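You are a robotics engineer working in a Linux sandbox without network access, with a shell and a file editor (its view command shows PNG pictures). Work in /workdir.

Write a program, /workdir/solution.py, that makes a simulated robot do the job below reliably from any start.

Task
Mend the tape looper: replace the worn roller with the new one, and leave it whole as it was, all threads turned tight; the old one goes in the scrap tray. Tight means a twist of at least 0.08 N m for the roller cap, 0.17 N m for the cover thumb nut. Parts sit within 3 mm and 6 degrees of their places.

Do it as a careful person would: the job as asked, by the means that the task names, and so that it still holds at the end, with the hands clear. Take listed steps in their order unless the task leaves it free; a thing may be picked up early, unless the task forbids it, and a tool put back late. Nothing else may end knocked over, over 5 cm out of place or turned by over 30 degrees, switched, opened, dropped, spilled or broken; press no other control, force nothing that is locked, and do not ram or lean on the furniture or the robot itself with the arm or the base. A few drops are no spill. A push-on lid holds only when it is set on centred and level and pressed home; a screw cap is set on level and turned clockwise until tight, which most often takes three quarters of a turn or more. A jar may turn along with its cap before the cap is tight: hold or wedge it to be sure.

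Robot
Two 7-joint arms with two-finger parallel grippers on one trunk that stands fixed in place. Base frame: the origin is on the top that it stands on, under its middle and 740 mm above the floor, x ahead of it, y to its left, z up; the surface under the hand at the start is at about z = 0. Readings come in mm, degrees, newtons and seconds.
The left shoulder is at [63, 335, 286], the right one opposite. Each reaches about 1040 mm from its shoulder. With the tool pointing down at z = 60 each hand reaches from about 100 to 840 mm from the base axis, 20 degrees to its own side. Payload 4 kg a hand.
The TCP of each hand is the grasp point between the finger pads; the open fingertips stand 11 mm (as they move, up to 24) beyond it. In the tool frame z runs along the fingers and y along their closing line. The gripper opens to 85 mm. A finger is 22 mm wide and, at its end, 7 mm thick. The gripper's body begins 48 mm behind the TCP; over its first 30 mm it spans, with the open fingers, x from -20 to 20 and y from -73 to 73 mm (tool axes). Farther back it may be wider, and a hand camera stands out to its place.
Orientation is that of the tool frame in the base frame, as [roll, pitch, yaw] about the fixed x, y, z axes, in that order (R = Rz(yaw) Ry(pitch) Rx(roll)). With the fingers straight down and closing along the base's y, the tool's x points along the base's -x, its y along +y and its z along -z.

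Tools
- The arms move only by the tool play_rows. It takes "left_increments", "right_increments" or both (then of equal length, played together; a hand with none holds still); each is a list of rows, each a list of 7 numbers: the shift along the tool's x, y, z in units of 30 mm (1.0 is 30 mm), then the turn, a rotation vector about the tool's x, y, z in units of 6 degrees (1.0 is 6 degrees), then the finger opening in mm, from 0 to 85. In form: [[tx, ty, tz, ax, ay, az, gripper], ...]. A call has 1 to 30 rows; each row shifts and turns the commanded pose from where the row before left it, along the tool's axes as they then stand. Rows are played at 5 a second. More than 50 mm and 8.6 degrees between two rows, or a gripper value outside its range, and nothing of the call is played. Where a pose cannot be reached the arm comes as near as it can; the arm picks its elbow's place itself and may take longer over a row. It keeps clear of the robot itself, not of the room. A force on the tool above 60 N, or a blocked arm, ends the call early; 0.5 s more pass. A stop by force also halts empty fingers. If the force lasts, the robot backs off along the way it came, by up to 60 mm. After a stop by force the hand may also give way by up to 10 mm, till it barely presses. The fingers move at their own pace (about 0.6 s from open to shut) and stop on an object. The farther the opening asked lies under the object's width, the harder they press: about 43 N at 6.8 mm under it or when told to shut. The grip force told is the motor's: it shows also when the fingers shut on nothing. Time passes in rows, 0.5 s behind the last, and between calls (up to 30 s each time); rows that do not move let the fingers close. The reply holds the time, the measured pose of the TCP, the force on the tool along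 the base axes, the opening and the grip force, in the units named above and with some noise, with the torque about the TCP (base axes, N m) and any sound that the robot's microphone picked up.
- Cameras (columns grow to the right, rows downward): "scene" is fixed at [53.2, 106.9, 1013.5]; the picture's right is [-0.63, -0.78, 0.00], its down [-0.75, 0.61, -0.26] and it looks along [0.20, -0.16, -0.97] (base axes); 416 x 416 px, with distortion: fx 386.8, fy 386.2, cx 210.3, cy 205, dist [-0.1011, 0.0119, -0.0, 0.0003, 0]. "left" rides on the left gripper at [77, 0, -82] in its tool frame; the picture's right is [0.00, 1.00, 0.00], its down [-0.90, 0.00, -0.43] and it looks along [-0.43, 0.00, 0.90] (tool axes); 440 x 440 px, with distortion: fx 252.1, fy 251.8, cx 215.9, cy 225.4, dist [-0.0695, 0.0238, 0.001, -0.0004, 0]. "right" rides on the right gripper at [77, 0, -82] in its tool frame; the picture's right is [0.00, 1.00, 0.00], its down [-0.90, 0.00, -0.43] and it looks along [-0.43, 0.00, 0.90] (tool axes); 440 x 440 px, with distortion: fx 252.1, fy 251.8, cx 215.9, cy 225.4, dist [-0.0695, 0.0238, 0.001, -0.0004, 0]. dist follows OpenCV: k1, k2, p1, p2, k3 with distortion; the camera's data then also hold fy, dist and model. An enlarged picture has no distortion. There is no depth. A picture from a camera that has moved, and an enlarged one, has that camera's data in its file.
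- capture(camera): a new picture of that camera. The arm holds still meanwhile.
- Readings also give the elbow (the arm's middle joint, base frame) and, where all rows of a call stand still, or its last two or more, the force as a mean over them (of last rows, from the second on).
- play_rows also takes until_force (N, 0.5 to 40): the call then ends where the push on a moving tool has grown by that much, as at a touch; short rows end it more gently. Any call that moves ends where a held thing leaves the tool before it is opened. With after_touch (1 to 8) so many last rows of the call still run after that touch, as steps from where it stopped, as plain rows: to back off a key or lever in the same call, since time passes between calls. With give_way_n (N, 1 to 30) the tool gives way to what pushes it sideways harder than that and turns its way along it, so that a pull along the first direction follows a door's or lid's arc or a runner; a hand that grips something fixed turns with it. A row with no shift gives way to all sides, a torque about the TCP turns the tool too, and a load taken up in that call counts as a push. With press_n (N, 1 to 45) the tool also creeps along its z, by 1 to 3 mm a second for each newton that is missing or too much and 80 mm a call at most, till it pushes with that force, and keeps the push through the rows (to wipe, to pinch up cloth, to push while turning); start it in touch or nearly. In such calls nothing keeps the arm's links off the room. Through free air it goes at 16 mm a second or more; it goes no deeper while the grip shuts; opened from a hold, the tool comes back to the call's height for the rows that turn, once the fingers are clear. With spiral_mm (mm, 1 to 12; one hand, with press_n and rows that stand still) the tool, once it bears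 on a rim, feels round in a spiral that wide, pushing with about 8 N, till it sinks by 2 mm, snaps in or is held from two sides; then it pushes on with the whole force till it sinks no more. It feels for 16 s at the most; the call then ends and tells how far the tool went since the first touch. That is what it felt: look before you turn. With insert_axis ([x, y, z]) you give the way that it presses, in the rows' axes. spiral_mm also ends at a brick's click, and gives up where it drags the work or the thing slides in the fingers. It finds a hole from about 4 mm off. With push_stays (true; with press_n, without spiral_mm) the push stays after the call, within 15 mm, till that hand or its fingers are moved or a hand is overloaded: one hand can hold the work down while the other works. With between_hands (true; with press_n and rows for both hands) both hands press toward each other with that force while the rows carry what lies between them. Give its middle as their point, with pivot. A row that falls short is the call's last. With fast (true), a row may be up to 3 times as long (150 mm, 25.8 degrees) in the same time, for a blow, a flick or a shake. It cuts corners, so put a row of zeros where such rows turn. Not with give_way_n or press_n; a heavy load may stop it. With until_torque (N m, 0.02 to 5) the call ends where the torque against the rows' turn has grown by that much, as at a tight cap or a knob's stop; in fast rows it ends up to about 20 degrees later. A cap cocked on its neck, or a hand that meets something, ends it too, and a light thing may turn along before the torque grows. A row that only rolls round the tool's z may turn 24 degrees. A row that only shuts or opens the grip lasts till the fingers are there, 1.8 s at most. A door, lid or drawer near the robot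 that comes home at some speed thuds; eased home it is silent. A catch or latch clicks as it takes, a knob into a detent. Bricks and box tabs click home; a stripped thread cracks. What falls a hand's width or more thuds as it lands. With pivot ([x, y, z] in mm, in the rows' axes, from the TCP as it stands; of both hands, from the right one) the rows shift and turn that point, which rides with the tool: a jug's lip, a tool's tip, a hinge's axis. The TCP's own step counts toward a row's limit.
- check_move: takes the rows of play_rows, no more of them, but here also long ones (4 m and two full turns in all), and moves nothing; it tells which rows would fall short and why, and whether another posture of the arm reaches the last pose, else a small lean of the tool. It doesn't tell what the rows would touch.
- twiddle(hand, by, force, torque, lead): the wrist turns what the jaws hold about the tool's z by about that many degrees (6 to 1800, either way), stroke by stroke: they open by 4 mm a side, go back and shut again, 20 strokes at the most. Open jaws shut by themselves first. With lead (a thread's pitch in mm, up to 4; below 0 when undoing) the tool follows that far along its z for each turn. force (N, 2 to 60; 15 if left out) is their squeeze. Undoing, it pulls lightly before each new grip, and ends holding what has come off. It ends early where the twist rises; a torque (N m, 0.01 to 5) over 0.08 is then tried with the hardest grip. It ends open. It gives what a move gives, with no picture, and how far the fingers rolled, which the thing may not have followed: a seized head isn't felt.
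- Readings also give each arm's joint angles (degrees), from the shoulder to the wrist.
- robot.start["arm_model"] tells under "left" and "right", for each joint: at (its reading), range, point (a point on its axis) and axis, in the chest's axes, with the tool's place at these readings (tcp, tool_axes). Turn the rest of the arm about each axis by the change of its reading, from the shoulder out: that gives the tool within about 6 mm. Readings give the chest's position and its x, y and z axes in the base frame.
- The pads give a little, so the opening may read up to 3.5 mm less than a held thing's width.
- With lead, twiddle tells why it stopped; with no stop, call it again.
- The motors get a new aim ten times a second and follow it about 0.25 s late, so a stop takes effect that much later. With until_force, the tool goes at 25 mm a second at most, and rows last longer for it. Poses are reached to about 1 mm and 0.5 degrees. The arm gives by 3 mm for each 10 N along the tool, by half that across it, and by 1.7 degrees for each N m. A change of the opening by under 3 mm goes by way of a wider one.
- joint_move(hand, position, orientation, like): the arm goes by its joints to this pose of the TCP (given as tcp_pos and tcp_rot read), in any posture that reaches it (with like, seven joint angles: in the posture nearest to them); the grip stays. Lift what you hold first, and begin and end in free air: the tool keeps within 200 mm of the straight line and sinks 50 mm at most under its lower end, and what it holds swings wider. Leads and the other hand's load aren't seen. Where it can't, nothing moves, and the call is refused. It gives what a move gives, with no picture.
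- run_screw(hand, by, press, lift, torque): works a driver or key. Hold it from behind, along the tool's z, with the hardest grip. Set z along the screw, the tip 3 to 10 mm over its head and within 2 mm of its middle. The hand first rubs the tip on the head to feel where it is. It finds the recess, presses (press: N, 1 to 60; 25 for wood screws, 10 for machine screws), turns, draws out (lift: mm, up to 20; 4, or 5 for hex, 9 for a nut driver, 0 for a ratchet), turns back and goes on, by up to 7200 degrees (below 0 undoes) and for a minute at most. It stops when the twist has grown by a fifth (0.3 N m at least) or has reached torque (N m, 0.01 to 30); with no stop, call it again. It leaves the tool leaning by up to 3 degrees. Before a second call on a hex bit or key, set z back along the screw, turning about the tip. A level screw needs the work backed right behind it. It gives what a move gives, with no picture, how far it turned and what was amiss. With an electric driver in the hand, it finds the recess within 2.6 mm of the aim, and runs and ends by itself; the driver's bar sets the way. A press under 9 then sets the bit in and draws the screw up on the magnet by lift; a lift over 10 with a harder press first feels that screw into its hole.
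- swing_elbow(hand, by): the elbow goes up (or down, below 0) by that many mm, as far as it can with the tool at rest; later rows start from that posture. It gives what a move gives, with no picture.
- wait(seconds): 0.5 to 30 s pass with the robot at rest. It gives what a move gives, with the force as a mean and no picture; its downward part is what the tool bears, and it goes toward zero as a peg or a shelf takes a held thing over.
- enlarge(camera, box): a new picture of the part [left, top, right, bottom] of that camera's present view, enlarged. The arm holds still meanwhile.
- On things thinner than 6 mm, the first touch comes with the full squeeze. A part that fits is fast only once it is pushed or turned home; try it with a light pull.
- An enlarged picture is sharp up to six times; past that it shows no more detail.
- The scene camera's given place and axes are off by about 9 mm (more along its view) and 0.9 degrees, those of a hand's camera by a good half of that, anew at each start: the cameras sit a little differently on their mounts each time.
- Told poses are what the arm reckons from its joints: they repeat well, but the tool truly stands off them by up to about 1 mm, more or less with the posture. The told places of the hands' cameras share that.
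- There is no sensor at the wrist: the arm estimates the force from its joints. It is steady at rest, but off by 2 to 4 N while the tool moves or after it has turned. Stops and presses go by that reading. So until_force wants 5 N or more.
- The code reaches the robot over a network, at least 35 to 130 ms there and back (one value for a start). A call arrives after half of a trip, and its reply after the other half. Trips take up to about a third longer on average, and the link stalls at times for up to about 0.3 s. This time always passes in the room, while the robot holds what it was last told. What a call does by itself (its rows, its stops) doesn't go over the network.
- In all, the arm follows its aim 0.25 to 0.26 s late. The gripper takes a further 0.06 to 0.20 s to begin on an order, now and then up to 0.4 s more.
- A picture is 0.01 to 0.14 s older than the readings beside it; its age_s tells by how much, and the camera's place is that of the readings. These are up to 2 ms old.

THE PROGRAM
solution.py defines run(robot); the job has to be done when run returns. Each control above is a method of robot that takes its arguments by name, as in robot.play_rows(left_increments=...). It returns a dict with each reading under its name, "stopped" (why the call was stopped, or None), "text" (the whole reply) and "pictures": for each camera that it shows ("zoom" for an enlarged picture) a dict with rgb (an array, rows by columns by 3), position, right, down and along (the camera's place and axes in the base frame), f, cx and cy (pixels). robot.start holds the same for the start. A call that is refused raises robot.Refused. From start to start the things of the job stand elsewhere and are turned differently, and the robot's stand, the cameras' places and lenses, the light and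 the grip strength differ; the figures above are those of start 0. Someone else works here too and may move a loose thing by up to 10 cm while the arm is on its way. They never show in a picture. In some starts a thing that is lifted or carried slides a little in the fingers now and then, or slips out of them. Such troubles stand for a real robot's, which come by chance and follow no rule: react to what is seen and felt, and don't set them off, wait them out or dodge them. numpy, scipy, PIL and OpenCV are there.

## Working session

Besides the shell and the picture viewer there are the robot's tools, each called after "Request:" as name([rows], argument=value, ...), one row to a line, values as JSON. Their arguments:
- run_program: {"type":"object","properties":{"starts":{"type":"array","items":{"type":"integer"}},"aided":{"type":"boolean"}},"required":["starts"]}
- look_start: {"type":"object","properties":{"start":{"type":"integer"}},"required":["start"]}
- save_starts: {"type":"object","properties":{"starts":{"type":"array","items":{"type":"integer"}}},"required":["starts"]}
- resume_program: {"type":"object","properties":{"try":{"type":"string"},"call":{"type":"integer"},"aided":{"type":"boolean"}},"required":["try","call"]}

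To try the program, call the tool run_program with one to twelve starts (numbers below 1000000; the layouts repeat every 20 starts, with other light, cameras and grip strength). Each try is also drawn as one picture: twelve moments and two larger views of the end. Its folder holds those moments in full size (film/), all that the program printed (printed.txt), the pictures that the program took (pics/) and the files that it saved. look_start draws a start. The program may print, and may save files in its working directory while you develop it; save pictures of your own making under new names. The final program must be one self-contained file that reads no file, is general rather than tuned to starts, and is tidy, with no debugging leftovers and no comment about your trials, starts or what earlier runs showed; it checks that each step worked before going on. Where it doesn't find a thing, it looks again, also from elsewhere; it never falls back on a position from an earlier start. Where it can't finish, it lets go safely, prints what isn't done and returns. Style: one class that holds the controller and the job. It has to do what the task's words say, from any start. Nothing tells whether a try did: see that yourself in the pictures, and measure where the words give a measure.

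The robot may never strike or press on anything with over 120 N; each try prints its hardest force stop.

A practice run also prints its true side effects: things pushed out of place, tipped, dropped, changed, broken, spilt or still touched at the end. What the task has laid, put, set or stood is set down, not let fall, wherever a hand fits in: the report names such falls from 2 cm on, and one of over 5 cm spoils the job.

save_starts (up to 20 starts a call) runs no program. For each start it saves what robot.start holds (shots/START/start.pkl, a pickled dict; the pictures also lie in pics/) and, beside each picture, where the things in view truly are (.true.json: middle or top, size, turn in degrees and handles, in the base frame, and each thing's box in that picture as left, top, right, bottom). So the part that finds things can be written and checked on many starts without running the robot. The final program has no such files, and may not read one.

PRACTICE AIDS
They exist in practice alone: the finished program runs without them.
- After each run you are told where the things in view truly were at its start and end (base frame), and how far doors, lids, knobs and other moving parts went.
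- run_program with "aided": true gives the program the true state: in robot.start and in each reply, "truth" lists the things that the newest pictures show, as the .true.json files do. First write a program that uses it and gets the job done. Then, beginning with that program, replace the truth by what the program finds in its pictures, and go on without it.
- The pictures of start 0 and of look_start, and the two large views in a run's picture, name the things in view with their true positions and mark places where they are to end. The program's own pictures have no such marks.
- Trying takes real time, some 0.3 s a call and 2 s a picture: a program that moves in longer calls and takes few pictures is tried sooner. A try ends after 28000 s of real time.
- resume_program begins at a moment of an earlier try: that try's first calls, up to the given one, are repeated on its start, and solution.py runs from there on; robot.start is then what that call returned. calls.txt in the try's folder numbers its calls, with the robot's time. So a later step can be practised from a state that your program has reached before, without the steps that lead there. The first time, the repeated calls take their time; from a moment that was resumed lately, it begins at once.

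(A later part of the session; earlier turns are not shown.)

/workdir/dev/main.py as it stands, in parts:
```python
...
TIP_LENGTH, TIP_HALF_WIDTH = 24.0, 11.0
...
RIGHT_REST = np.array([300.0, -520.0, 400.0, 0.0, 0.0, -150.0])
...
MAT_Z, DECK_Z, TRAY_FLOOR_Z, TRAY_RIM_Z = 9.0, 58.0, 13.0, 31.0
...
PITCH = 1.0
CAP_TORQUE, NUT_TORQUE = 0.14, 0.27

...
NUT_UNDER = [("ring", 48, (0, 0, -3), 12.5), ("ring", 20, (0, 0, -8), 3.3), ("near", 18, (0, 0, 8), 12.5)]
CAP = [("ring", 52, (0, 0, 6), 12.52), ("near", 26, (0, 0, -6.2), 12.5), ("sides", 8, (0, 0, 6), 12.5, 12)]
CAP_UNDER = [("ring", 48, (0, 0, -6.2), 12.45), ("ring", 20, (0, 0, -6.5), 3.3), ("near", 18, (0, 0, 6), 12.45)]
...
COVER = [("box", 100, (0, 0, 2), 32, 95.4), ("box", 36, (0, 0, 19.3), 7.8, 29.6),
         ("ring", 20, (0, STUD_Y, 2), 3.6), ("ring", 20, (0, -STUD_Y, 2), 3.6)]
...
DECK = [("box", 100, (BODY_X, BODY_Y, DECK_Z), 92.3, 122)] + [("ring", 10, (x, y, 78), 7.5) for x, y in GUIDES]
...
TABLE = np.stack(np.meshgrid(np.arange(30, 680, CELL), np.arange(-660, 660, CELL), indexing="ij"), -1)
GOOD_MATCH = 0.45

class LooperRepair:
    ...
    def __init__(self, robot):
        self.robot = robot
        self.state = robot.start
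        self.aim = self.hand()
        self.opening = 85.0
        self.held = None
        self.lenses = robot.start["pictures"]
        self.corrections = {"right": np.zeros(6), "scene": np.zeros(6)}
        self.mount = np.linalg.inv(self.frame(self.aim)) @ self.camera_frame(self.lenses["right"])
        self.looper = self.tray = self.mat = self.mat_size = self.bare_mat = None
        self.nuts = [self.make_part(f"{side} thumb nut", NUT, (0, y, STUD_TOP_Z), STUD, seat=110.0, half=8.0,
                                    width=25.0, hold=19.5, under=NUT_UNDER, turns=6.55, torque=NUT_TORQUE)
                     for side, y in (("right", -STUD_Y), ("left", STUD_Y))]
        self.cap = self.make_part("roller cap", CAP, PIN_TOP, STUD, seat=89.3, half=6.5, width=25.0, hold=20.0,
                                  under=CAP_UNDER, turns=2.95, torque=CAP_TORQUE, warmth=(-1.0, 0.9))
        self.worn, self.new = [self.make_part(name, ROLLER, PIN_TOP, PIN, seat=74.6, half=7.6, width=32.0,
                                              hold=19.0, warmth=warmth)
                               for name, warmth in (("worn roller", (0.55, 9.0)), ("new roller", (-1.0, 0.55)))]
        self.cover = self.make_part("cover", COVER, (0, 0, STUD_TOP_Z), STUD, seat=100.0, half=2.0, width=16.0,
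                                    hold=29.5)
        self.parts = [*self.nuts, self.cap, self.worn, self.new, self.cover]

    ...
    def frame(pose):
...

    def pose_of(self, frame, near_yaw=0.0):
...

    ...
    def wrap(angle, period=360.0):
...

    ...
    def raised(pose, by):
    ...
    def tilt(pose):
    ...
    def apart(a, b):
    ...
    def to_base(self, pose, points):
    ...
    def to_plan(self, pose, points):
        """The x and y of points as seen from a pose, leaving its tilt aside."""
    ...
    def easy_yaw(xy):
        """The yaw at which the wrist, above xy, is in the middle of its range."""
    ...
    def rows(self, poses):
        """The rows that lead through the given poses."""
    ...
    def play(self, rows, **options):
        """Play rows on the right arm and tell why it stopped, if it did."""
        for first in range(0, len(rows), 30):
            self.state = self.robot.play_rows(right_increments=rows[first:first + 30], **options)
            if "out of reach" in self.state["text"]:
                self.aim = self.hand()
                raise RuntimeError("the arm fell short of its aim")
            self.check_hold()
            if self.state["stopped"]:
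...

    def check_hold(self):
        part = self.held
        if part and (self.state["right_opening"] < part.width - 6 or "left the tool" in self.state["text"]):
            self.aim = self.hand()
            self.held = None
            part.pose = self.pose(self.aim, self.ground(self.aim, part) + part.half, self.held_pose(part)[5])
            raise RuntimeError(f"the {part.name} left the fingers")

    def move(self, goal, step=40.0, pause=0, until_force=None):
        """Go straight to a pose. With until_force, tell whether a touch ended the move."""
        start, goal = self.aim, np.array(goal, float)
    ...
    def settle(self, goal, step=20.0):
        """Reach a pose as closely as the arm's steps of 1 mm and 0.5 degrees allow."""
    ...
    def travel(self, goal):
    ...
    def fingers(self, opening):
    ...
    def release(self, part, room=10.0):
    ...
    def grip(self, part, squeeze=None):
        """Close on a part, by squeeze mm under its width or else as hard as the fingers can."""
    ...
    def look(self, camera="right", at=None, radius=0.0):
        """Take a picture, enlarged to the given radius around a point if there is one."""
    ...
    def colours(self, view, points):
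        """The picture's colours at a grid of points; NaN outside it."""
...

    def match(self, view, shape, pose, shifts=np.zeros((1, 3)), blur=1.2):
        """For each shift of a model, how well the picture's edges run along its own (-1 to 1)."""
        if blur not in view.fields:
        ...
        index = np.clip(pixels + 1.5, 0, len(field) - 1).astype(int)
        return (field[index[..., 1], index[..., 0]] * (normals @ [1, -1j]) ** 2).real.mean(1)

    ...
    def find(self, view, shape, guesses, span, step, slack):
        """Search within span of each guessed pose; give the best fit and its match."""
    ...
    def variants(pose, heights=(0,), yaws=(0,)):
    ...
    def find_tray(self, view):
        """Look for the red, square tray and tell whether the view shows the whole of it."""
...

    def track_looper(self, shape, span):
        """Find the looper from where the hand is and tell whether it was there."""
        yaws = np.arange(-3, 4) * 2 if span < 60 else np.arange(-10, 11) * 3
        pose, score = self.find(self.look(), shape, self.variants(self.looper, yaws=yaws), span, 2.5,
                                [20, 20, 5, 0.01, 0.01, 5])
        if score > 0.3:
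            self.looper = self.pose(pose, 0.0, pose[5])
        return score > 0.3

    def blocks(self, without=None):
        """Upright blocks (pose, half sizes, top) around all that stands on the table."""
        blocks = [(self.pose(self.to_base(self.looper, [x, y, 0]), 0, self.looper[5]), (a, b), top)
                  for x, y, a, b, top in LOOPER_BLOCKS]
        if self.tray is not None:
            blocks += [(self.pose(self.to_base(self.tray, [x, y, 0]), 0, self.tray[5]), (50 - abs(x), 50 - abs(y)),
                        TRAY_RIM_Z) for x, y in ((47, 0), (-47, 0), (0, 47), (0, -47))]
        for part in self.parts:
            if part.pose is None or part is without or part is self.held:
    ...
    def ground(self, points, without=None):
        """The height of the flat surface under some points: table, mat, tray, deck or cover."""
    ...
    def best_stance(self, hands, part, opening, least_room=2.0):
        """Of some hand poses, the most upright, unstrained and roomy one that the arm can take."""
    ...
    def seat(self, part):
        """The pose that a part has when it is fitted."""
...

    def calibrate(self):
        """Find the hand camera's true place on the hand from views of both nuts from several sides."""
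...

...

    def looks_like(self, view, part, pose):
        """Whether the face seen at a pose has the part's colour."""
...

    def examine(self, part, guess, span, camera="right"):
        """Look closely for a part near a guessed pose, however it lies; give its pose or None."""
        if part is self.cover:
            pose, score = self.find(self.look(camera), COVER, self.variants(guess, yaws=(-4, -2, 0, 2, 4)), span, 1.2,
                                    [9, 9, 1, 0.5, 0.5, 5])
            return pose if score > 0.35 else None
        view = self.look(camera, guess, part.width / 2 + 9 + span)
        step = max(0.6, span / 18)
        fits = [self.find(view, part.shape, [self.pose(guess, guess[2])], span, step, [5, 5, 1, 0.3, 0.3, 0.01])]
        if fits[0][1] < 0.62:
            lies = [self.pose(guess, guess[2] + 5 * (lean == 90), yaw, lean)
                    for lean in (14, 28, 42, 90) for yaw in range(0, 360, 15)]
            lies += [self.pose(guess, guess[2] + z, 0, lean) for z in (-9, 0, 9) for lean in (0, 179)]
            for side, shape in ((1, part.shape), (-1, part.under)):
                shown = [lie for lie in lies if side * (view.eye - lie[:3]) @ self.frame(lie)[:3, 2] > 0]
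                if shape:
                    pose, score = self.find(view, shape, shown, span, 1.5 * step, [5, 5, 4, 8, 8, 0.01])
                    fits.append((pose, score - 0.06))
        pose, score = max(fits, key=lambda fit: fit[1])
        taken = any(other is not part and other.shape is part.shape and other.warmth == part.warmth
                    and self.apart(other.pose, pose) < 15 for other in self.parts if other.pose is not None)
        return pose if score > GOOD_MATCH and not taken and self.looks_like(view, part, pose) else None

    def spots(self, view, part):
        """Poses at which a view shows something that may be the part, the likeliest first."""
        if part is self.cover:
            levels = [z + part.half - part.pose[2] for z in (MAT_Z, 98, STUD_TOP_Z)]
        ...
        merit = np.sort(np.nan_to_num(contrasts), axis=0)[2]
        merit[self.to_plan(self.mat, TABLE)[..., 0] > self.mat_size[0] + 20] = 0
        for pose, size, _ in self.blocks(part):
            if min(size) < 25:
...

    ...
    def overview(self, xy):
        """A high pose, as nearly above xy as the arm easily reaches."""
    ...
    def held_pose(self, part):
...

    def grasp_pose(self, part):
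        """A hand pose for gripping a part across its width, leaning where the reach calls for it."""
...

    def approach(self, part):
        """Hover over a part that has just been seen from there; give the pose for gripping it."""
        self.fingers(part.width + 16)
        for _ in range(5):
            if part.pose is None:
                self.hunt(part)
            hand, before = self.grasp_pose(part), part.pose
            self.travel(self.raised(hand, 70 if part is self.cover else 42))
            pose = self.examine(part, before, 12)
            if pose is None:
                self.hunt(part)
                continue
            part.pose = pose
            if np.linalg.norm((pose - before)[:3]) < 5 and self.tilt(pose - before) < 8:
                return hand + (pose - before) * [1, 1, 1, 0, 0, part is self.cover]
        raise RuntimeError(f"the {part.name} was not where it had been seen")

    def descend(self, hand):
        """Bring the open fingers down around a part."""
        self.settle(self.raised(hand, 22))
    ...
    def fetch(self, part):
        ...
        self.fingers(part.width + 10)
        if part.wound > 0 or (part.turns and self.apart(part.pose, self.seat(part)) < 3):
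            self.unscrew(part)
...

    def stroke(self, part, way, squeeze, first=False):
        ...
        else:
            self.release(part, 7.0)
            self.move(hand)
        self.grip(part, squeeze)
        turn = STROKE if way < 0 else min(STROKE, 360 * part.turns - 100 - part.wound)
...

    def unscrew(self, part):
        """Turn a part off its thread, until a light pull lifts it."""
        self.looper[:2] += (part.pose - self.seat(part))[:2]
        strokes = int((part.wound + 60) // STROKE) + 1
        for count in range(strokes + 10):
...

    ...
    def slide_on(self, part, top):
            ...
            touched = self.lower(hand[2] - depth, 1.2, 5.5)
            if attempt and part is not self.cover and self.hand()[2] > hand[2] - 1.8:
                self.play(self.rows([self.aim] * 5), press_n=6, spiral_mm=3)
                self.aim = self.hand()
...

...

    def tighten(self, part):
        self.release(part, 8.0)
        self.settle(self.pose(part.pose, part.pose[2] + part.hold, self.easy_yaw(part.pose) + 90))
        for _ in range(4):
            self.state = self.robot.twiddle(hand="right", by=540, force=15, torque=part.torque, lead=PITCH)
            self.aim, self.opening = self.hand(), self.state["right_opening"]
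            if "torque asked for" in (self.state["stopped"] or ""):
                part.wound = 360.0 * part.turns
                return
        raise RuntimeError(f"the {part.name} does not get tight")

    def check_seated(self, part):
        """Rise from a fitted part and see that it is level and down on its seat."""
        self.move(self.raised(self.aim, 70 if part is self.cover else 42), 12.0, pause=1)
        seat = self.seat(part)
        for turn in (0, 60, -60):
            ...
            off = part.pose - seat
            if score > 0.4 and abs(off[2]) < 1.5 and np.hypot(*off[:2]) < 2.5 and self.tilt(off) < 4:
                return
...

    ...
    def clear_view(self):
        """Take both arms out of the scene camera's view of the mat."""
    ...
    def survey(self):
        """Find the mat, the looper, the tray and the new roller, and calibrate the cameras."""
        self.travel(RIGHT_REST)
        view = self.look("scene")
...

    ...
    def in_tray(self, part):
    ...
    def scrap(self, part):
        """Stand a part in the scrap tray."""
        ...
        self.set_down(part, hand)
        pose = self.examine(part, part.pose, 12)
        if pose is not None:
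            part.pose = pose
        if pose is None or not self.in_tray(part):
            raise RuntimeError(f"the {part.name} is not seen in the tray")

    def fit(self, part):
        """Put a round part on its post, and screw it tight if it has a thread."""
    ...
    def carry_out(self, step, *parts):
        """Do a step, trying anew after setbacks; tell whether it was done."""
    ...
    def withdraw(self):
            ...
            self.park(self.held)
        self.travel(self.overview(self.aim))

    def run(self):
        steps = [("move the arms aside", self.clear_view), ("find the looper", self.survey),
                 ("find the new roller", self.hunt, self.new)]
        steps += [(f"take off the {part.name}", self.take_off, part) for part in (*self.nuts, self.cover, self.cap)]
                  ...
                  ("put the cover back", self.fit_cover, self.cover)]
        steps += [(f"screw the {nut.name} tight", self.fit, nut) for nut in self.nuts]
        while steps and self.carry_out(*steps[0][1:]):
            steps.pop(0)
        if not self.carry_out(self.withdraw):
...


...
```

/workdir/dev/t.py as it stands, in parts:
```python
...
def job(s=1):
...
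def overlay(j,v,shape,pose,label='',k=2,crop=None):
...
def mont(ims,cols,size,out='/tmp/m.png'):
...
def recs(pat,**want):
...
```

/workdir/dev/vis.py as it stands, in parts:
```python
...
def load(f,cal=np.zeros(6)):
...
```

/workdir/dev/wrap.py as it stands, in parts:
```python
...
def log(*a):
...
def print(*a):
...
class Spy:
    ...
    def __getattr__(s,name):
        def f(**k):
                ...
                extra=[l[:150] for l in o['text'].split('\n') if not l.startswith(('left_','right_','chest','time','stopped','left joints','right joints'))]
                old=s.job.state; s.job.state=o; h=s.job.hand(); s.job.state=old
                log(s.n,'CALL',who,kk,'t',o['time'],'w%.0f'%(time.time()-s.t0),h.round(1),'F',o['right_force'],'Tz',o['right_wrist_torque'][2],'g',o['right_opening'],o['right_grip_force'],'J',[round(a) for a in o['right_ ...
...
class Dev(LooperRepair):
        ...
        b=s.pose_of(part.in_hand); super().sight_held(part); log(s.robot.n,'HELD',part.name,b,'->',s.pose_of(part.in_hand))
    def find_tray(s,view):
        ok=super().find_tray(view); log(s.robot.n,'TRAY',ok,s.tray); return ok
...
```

```bash
cd /workdir; cat > dev/ed.py <<'E'
import re
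P='/workdir/dev/main.py'
class Ed:
    def __init__(s,p=P): s.p=p; s.t=open(p).read()
    def rep(s,a,b):
        assert s.t.count(a)==1,(s.t.count(a),a); s.t=s.t.replace(a,b)
    def method(s,name,text):
        m=re.search(r'(    @staticmethod\n)?    def %s\(.*?\n\n(?=    def |    @|    # --|\ndef )'%name,s.t,re.S); assert m,name
        s.t=s.t[:m.start()]+(text.strip('\n')+'\n\n' if text else '')+s.t[m.end():]
    def save(s): compile(s.t,s.p,'exec'); open(s.p,'w').write(s.t)
E
python3 - <<'E'
import sys; sys.path.insert(0,'dev')
from ed import *
e=Ed()
e.rep('''CAP = [("ring", 52, (0, 0, 6), 12.52), ("near", 26, (0, 0, -6.2), 12.5), ("sides", 8, (0, 0, 6), 12.5, 12)]''',
'''CAP = [("near", 22, (0, 0, 6.5), 11.75), ("far", 30, (0, 0, 6), 12.4), ("near", 26, (0, 0, -6.4), 12.6),
       ("sides", 10, (0, 0, 5.5), 12.6, 11.5)]''')
e.rep("CAP_TORQUE, NUT_TORQUE = 0.14, 0.27","CAP_TORQUE, NUT_TORQUE = 0.17, 0.27")
e.rep("turns=6.55","turns=6.3")
e.rep("seat=89.3","seat=89.5")
e.method('check_hold','''
    def check_hold(self):
        part = self.held
        if part and (self.state["right_opening"] < part.width - 6 or "left the tool" in self.state["text"]):
            self.aim, self.held, last = self.hand(), None, self.held_pose(part)
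            on_post = self.apart(last, self.seat(part)) < 4
            part.pose = self.pose(last, part.seat + PITCH * part.turns if on_post
                                  else self.ground(last, part) + part.half, last[5])
            raise RuntimeError(f"the {part.name} left the fingers")
''')
e.rep('''    def match(self, view, shape, pose, shifts=np.zeros((1, 3)), blur=1.2):
        """For each shift of a model, how well the picture's edges run along its own (-1 to 1)."""''',
'''    def match(self, view, shape, pose, shifts=np.zeros((1, 3)), blur=1.2, all_round=False):
        """For each shift of a model, how well the picture's edges run along its own (-1 to 1).

        With all_round each direction counts alike, so that one straight edge makes no match.
        """''')
e.rep('''        return (field[index[..., 1], index[..., 0]] * (normals @ [1, -1j]) ** 2).real.mean(1)''',
'''        weights = 1 / (6 + ((normals @ normals.T) ** 8).sum(1)) if all_round else None
        return np.average((field[index[..., 1], index[..., 0]] * (normals @ [1, -1j]) ** 2).real, 1, weights)''')
e.method('track_looper','''
    def track_looper(self, shape, span):
        """Find the looper from where the hand is and tell whether it was there."""
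        yaws = np.arange(-3, 4) * 2 if span < 60 else np.arange(-10, 11) * 3
        pose, score = self.find(self.look(), shape, self.variants(self.looper, yaws=yaws), span, 2.5,
                                [20, 20, 5, 0.01, 0.01, 5])
        if score > 0.3:
            self.move_looper(self.pose(pose, 0.0, pose[5]))
        return score > 0.3

    def move_looper(self, pose):
        """Note a new place for the looper and for the parts on its posts."""
        motion = self.frame(pose) @ np.linalg.inv(self.frame(self.looper))
        for part in filter(self.on_post, self.parts):
            part.pose = self.pose_of(motion @ self.frame(part.pose), part.pose[5])
        self.looper = pose
''')
e.rep('''    def calibrate(self):''','''    def on_post(self, part):
        return part.pose is not None and self.apart(part.pose, self.seat(part)) < 4

    def calibrate(self):''')
e.method('examine','''
    def examine(self, part, guess, span, camera="right"):
        """Look closely for a part near a guessed pose, however it lies; give its pose and its match."""
        if part is self.cover:
            return self.find(self.look(camera), COVER, self.variants(guess, yaws=(-4, -2, 0, 2, 4)), span, 1.2,
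                             [9, 9, 1, 0.5, 0.5, 5])
        view = self.look(camera, guess, part.width / 2 + 9 + span)
        lies = [self.pose(guess, guess[2] + 5 * (lean == 90), yaw, lean)
                for lean in (14, 28, 42, 90) for yaw in range(0, 360, 15)]
        lies += [self.pose(guess, guess[2] + z, 0, lean) for z in (-9, 0, 9) for lean in (0, 179)]
        face_up = [(view.eye - lie[:3]) @ self.frame(lie)[:3, 2] > 0 for lie in lies]
        trials = [(part.shape, [self.pose(guess, guess[2])], [5, 5, 1, 0.3, 0.3, 0.01]),
                  (part.shape, np.array(lies)[face_up], [5, 5, 4, 8, 8, 0.01]),
                  (part.under, np.array(lies)[np.invert(face_up)], [5, 5, 4, 8, 8, 0.01])]
        best, best_score = guess, 0.0
        for shape, guesses, slack in trials:
            if shape and best_score < 0.62:
                pose, _ = self.find(view, shape, guesses, span, max(0.7, span / 18), slack)
                score = self.match(view, shape, pose, all_round=True)[0]
                if score > best_score + 0.05 and self.may_be(view, part, pose):
                    best, best_score = pose, score
        above_ground = best[2] - part.half - self.ground(best, part)
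        if abs(above_ground) < 3 and self.tilt(best) < 3:
            best = best - np.r_[(view.eye - best[:3]) * above_ground / (view.eye[2] - best[2]), 0, 0, 0]
        return best, best_score
''')
e.method('looks_like','''
    def may_be(self, view, part, pose):
        """Whether what is seen at a pose has the part's colour and is none of the other parts."""
        angles = np.linspace(0, 2 * np.pi, 24)
        face = np.c_[np.cos(angles), np.sin(angles), 0 * angles] * 0.35 * part.width + [0, 0, part.half / 2]
        red, _, blue = np.median(np.nan_to_num(self.colours(view, self.to_base(pose, face)[None])[0]), 0) + 8
        others = [other.pose for other in self.parts if other is not part and other.pose is not None]
        return (part.warmth[0] < np.log(red / blue) < part.warmth[1]
                and all(np.linalg.norm((other - pose)[:3]) > 9 for other in others))
''')
e.method('hunt','''
    def leads(self, part):
        """Poses at which a part may be: its last, then those seen near there, from above and along the mat."""
        stations = [None] + [self.to_base(self.mat, [0, y, 0]) for y in (-200, 0, 200, -380)]
        if part.pose is not None:
            stations.insert(0, part.pose)
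            yield part.pose
        for station in stations:
            camera = "scene" if station is None else "right"
            self.travel(RIGHT_REST if station is None else self.overview(station))
            guesses = [part.pose] if station is part.pose and self.on_post(part) and self.track_looper(DECK, 120) else []
            fits = [self.examine(part, guess, 15, camera) for guess in guesses + self.spots(self.look(camera), part)]
            yield from [pose for pose, score in sorted(fits, key=lambda fit: -fit[1]) if score > GOOD_MATCH - 0.07]
''')
e.method('grasp_pose','''
    def grasp_pose(self, part, pose):
        """A hand pose for gripping a part at a pose, leaning where the reach calls for it, or None."""
        if part is self.cover:
            yaws = self.yaws(pose, pose[5] + 90)
        else:
            yaws = self.yaws(pose, np.degrees(np.arctan2(-pose[3], pose[4])) if 8 < self.tilt(pose) < 172 else None)
        hands = []
        for yaw, lean in product(yaws, (0, -12, 12, -20, 20, -28, 28, -38, 38)):
            sine, cosine = np.sin(np.radians(lean)), np.cos(np.radians(lean))
            tip = [-7 * sine, 0, part.hold - TIP_LENGTH + TIP_HALF_WIDTH * abs(sine)]
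            place = self.to_base(self.pose(pose, pose[2], yaw), tip + TIP_LENGTH * np.array([sine, 0, cosine]))
            hands.append(self.pose(place, place[2], yaw, lean))
        return self.best_stance(hands, part, part.width + 10)
''')
e.method('approach','''
    def approach(self, part):
        """Hover over a part that has just been seen from there; give the pose for gripping it."""
        self.fingers(part.width + 16)
        for guess in self.leads(part):
            for _ in range(3):
                hand = self.grasp_pose(part, guess)
                if hand is None:
                    break
                self.travel(self.raised(hand, 70 if part is self.cover else 42))
                pose, score = self.examine(part, guess, 12)
                if score < GOOD_MATCH:
                    break
                off, guess = pose - guess, pose
                if np.linalg.norm(off[:3]) < 5 and self.frame(pose)[:3, 2] @ self.frame(pose - off)[:3, 2] > 0.99:
                    part.pose = pose
                    return hand + off * [1, 1, 1, 0, 0, part is self.cover]
        raise RuntimeError(f"the {part.name} was not found where the hand can get at it")
''')
e.rep('''        if part.wound > 0 or (part.turns and self.apart(part.pose, self.seat(part)) < 3):''','''        if part.wound > 0 or (part.turns and self.on_post(part)):''')
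e.rep('''            self.release(part, 7.0)
            self.move(hand)''','''            self.release(part, 7.0)
            self.aim[2] = self.hand()[2]
            self.move(hand)''')
e.rep('''        self.looper[:2] += (part.pose - self.seat(part))[:2]
''','''        seen = part.pose
        self.move_looper(self.looper + (seen - self.seat(part)) * [1, 1, 0, 0, 0, 0])
        part.pose = seen
''')
e.rep('''            if attempt and part is not self.cover and self.hand()[2] > hand[2] - 1.8:
                self.play(self.rows([self.aim] * 5), press_n=6, spiral_mm=3)''','''            if attempt and part is not self.cover and self.hand()[2] > hand[2] - depth + 1.8:
                self.play(self.rows([self.aim] * 5), press_n=6, spiral_mm=3)''')
e.method('tighten','''
    def tighten(self, part):
        """Turn a part until its torque has been felt twice, each time with a fresh grip."""
        felt = 0
        for _ in range(6):
            self.release(part, 8.0)
            self.settle(self.pose(part.pose, part.seat + part.hold, self.easy_yaw(part.pose) + 60))
            self.state = self.robot.twiddle(hand="right", by=540, force=15, torque=part.torque, lead=PITCH)
            self.aim, self.opening = self.hand(), self.state["right_opening"]
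            felt += "torque asked for" in (self.state["stopped"] or "")
            if felt == 2:
                part.wound = 360.0 * part.turns
                return
        raise RuntimeError(f"the {part.name} does not get tight")
''')
e.rep("abs(off[2]) < 1.5 and","abs(off[2]) < 1.8 and")
e.rep('''("find the new roller", self.hunt, self.new)''','''("find the new roller", self.approach, self.new)''')
e.rep('''        pose = self.examine(part, part.pose, 12)
        if pose is not None:
            part.pose = pose
        if pose is None or not self.in_tray(part):
            raise RuntimeError(f"the {part.name} is not seen in the tray")
''','''        part.pose, score = self.examine(part, part.pose, 12)
        if score < GOOD_MATCH or not self.in_tray(part):
            raise RuntimeError(f"the {part.name} is not seen in the tray")

    def keep_scrapped(self, part):
        """See that a scrapped part is still in the tray, and put it back if it is not."""
        self.travel(RIGHT_REST)
        if not self.held and self.find_tray(self.look("scene")):
            pose, score = self.examine(part, self.pose(self.tray, TRAY_FLOOR_Z + part.half), 28, "scene")
            if score > GOOD_MATCH - 0.07:
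                part.pose = pose
                return
        self.scrap(part)
''')
e.rep('''        steps += [(f"screw the {nut.name} tight", self.fit, nut) for nut in self.nuts]
''','''        steps += [(f"screw the {nut.name} tight", self.fit, nut) for nut in self.nuts]
        steps += [("see that the worn roller is still in the tray", self.keep_scrapped, self.worn)]
''')
e.rep("        self.travel(self.overview(self.aim))","        self.travel(RIGHT_REST)")
e.rep('''        merit[self.to_plan(self.mat, TABLE)[..., 0] > self.mat_size[0] + 20] = 0
''','''        merit[(self.to_plan(self.mat, TABLE)[..., 0] > self.mat_size[0] + 20) | (TABLE[..., 0] < 60)] = 0
''')
e.save()
E
cat > /tmp/a.py <<'E'
import sys; sys.path.insert(0,'/workdir/dev')
from t import *
j=job(); seen=set()
for d in recs('009_*',who='examine'):
    if d['shape']=='COVER': print(d['tag'],'cover %.2f'%d['score']); continue
    sh=getattr(main,d['shape']); a=np.linspace(0,2*np.pi,24); w=32 if d['shape']=='ROLLER' else 25
    c=np.median(np.nan_to_num(j.colours(d['view'],j.to_base(d['pose'],np.c_[np.cos(a),np.sin(a),0*a]*.35*w+[0,0,4])[None])[0]),0)+8
    print(d['tag'],d['shape'],'tilt %.0f'%j.tilt(d['pose']),'%.2f %.2f'%(d['score'],j.match(d['view'],sh,d['pose'],all_round=True)[0]),'warm %.2f'%np.log(c[0]/c[2]),end=' | ')
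E
python3 /tmp/a.py
```

```text
09_0#12 ROLLER tilt 0 0.88 0.88 warm 0.16 | 09_0#13 NUT tilt 0 0.86 0.86 warm 1.08 | 09_0#14 NUT tilt 0 0.86 0.86 warm 1.01 | 09_0#15 cover 0.59
09_0#16 CAP tilt 0 0.73 0.73 warm 0.16 | 09_0#17 ROLLER tilt 0 0.78 0.79 warm 0.89 | 09_0#18 ROLLER tilt 0 0.82 0.83 warm 0.93 | 09_0#19 ROLLER tilt 0 0.91 0.90 warm 0.06 | 09_0#22 ROLLER tilt 0 0.90 0.90 warm 0.07 | 09_0#29 CAP tilt 0 0.73 0.68 warm 0.20 | 09_0#38 cover 0.82
09_0#44 NUT tilt 0 0.90 0.89 warm 1.00 | 09_0#51 NUT tilt 0 0.89 0.88 warm 1.01 | 09_1#12 ROLLER tilt 0 0.86 0.86 warm 0.05 | 09_1#13 NUT tilt 0 0.84 0.84 warm 1.10 | 09_1#14 NUT tilt 0 0.83 0.83 warm 1.02 | 09_1#15 cover 0.63
09_1#16 CAP tilt 0 0.65 0.72 warm 0.23 | 09_1#17 ROLLER tilt 0 0.79 0.79 warm 0.93 | 09_1#18 ROLLER tilt 0 0.82 0.82 warm 0.95 | 09_1#19 ROLLER tilt 0 0.89 0.89 warm 0.09 | 09_1#28 CAP tilt 0 0.77 0.77 warm 0.19 | 09_1#37 cover 0.81
09_1#43 NUT tilt 0 0.88 0.88 warm 1.04 | 09_1#50 NUT tilt 0 0.89 0.88 warm 1.03 | 09_3#12 ROLLER tilt 0 0.83 0.84 warm -0.01 | 09_3#13 NUT tilt 0 0.88 0.87 warm 0.96 | 09_3#14 NUT tilt 0 0.86 0.86 warm 0.89 | 09_3#15 cover 0.74
09_3#16 CAP tilt 0 0.67 0.74 warm 0.09 | 09_3#17 ROLLER tilt 0 0.75 0.75 warm 0.89 | 09_3#18 ROLLER tilt 0 0.85 0.85 warm 0.86 | 09_3#19 ROLLER tilt 0 0.91 0.90 warm 0.00 | 09_3#22 ROLLER tilt 0 0.90 0.90 warm -0.01 | 09_3#31 CAP tilt 0 0.54 0.53 warm 0.15 | 09_3#32 CAP tilt 8 0.67 0.56 warm 0.15 | 09_3#33 CAP_UNDER tilt 179 0.44 0.44 warm -0.04 | 09_3#44 cover 0.83
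09_3#51 NUT tilt 0 0.90 0.90 warm 0.92 | 09_3#58 NUT tilt 0 0.90 0.89 warm 0.89 | 09_8#12 ROLLER tilt 0 0.20 0.19 warm 0.06 | 09_8#13 ROLLER tilt 98 0.82 0.82 warm -0.16 | 09_8#14 NUT tilt 0 0.87 0.87 warm 1.00 | 09_8#15 NUT tilt 0 0.89 0.89 warm 1.01 | 09_8#16 NUT tilt 0 0.89 0.89 warm 1.01 | 09_8#17 NUT tilt 0 0.86 0.85 warm 0.95 | 09_8#18 cover 0.75
09_8#19 CAP tilt 0 0.66 0.73 warm 0.14 | 09_8#20 ROLLER tilt 0 0.71 0.72 warm 0.89 | 09_8#21 ROLLER tilt 0 0.82 0.82 warm 0.89 | 
```

```bash
cd /workdir; python3 - <<'E'
import sys; sys.path.insert(0,'dev')
from ed import *
e=Ed()
e.rep('''                score = self.match(view, shape, pose, all_round=True)[0]''','''                flanks = [("sides", 16, (0, 0, part.half), part.width / 2, 11)]
                score = self.match(view, shape + flanks * (60 < self.tilt(pose) < 120), pose, all_round=True)[0]''')
e.save()
w=Ed('/workdir/dev/wrap.py')
w.rep("    def find_tray(s,view):","""    def examine(s,part,guess,span,camera='right'):
        r=super().examine(part,guess,span,camera); log(s.robot.n,'EXAM',part.name,camera,r[0],'%.2f'%r[1]); return r
    def spots(s,view,part):
        r=super().spots(view,part); log(s.robot.n,'SPOTS',*[p[:3].round() for p in r]); return r
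    def tighten(s,part):
        super().tighten(part)
    def find_tray(s,view):""")
w.rep("                old=s.job.state;","""                if name=='twiddle' or 'tighten/release' in who: extra.append([(t['name'][-3:],t['yaw']) for t in o.get('truth') or [] if t['name'][-3:] in('nut','cap')])
                old=s.job.state;""")
w.save()
E
cat > /tmp/a.py <<'E'
import sys; sys.path.insert(0,'/workdir/dev')
from t import *
rng=np.random.default_rng(0); ims=[]; S=[]
for run in ('009_start0','009_start3'):
    j=job(int(run[9:])); st=pickle.load(open(sorted(glob.glob(f'/workdir/runs/{run}/state2?.pkl'))[0],'rb'))
    for k,v in st.items():
        if k!='parts': setattr(j,k,v)
    for d in list(recs(run,who='track_looper'))+list(recs(run,who='examine',shape='COVER')):
        v=d['view']; j.look=lambda *a,**k:v
        for i in range(25):
            xy=d['hand'][:2]+rng.uniform(-130,130,2); part=[j.cap,j.new,j.nuts[0]][i%3]
            if any(j.apart(t['centre'],xy)<35 for t in d['truth'] if 'centre' in t and t['size'][0]<40): continue
            p,sc=j.examine(part,j.pose(xy,j.ground(xy)+part.half),12); S.append(sc)
            if sc>.42: ims.append((sc,overlay(j,v,part.shape,p,part.name[-6:]+' %.2f t%.0f'%(sc,j.tilt(p)),crop=2)))
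print(len(S),np.sort(S)[::-1][:20]); ims.sort(key=lambda a:-a[0]); mont([i for _,i in ims[:12]],6,260)
E
python3 /tmp/a.py
```

```text
189 [0.73 0.72 0.71 0.7  0.66 0.57 0.57 0.57 0.52 0.48 0.48 0.45 0.45 0.44 0.43 0.43 0.43 0.43 0.42 0.4 ]
```

View /tmp/m.png

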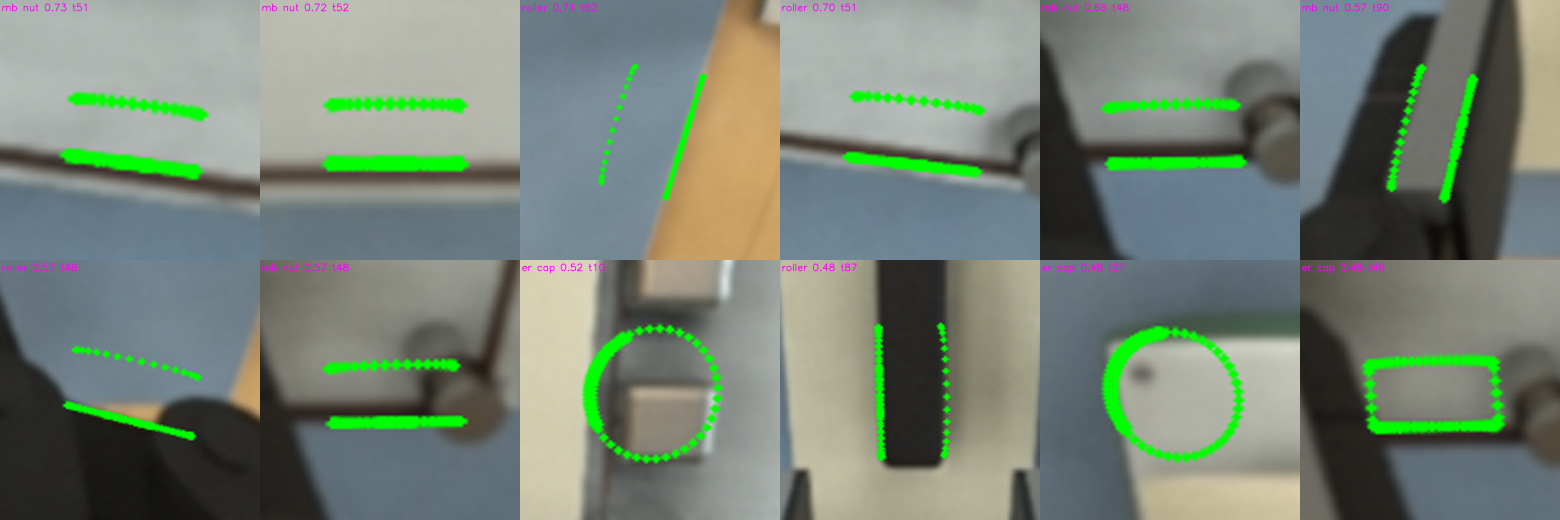

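```bash
cd /workdir; python3 - <<'E'
import sys; sys.path.insert(0,'dev')
from ed import *
e=Ed()
e.rep("flanks * (60 < self.tilt(pose) < 120)","flanks * (self.tilt(pose) > 10)")
e.rep('''                pose, score = self.examine(part, guess, 12)
                if score < GOOD_MATCH:''','''                pose, score = self.examine(part, guess, 12)
                if score < (FAIR_MATCH if part is self.cover else SURE_MATCH):''')
e.t=e.t.replace("GOOD_MATCH - 0.07","FAIR_MATCH").replace("GOOD_MATCH = 0.45","FAIR_MATCH, SURE_MATCH = 0.42, 0.55").replace("GOOD_MATCH","FAIR_MATCH")
e.save()
E
python3 /tmp/a.py
cat > dev/exp2.py <<'E'

full_run=run
def run(robot):
    if abs(robot.start['left_tcp_pos'][0]-465)>1: return full_run(robot)
    spy=Spy(robot); s=spy.job=Dev(spy)
    s.clear_view(); s.survey(); s.approach(s.new)
    def out(*a):
        with open('exp.txt','a') as f: builtins.print(*a,file=f)
    def yaw(part):
        tr=s.state.get('truth') or []
        return [t['yaw'] for t in tr if t['name'][-3:]==part.name[-3:] and s.apart(t['centre'],part.pose)<10]
    def test(part):
        hand=s.approach(part); s.fingers(35); s.descend(hand); s.look(); out(part.name,yaw(part))
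        for sq in (2,2.5,3,3.5,4,4.5):
            s.release(part,8); s.settle(hand); s.grip(part,sq); s.move(s.aim+[0,0,0,0,0,-19]); s.move(s.aim+[0,0,0,0,0,-19]); out('squeeze',sq,s.state['right_grip_force'],yaw(part))
        for k in range(2):
            s.release(part,8); s.settle(hand); s.grip(part); s.move(s.aim+[0,0,0,0,0,110]); out('loosened',yaw(part))
            for i in range(2):
                s.release(part,8); s.settle(hand)
                s.state=spy.twiddle(hand='right',by=540,force=15,torque=part.torque if k else (0.08 if part is s.cap else 0.17),lead=1.0); s.aim,s.opening=s.hand(),s.state['right_opening']; out('twiddle',k,yaw(part))
        for sq in (4,4.5,5,5.5,6,6.5,7,None):
            s.release(part,8); s.settle(hand); s.grip(part,sq); s.move(s.aim+[0,0,0,0,0,-19]); s.move(s.aim+[0,0,0,0,0,-19]); out('squeeze',sq,s.state['right_grip_force'],yaw(part))
        for tq in (.2,.3,.4,.5,.6):
            s.release(part,8); s.settle(hand); s.grip(part); h=s.hand()
            st=s.play(s.rows(np.linspace(s.aim,s.aim-[0,0,0,0,0,20],21)),until_torque=tq); s.aim=s.hand(); out('until',tq,bool(st),'%.1f'%(s.aim-h)[5],yaw(part))
        s.release(part); s.travel(s.raised(hand,60))
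    for p in (*s.nuts,s.cover): s.carry_out(s.take_off,p)
    test(s.cap)
    s.carry_out(s.fit_cover,s.cover)
    part=s.nuts[0]; s.tighten=lambda p:None; s.carry_out(s.fit,part)
    test(part)
E
cat dev/main.py dev/wrap.py dev/exp2.py > solution.py
```

```text
189 [0.57 0.54 0.5  0.48 0.45 0.45 0.45 0.44 0.43 0.43 0.43 0.42 0.4  0.39 0.39 0.38 0.38 0.38 0.37 0.37]
```

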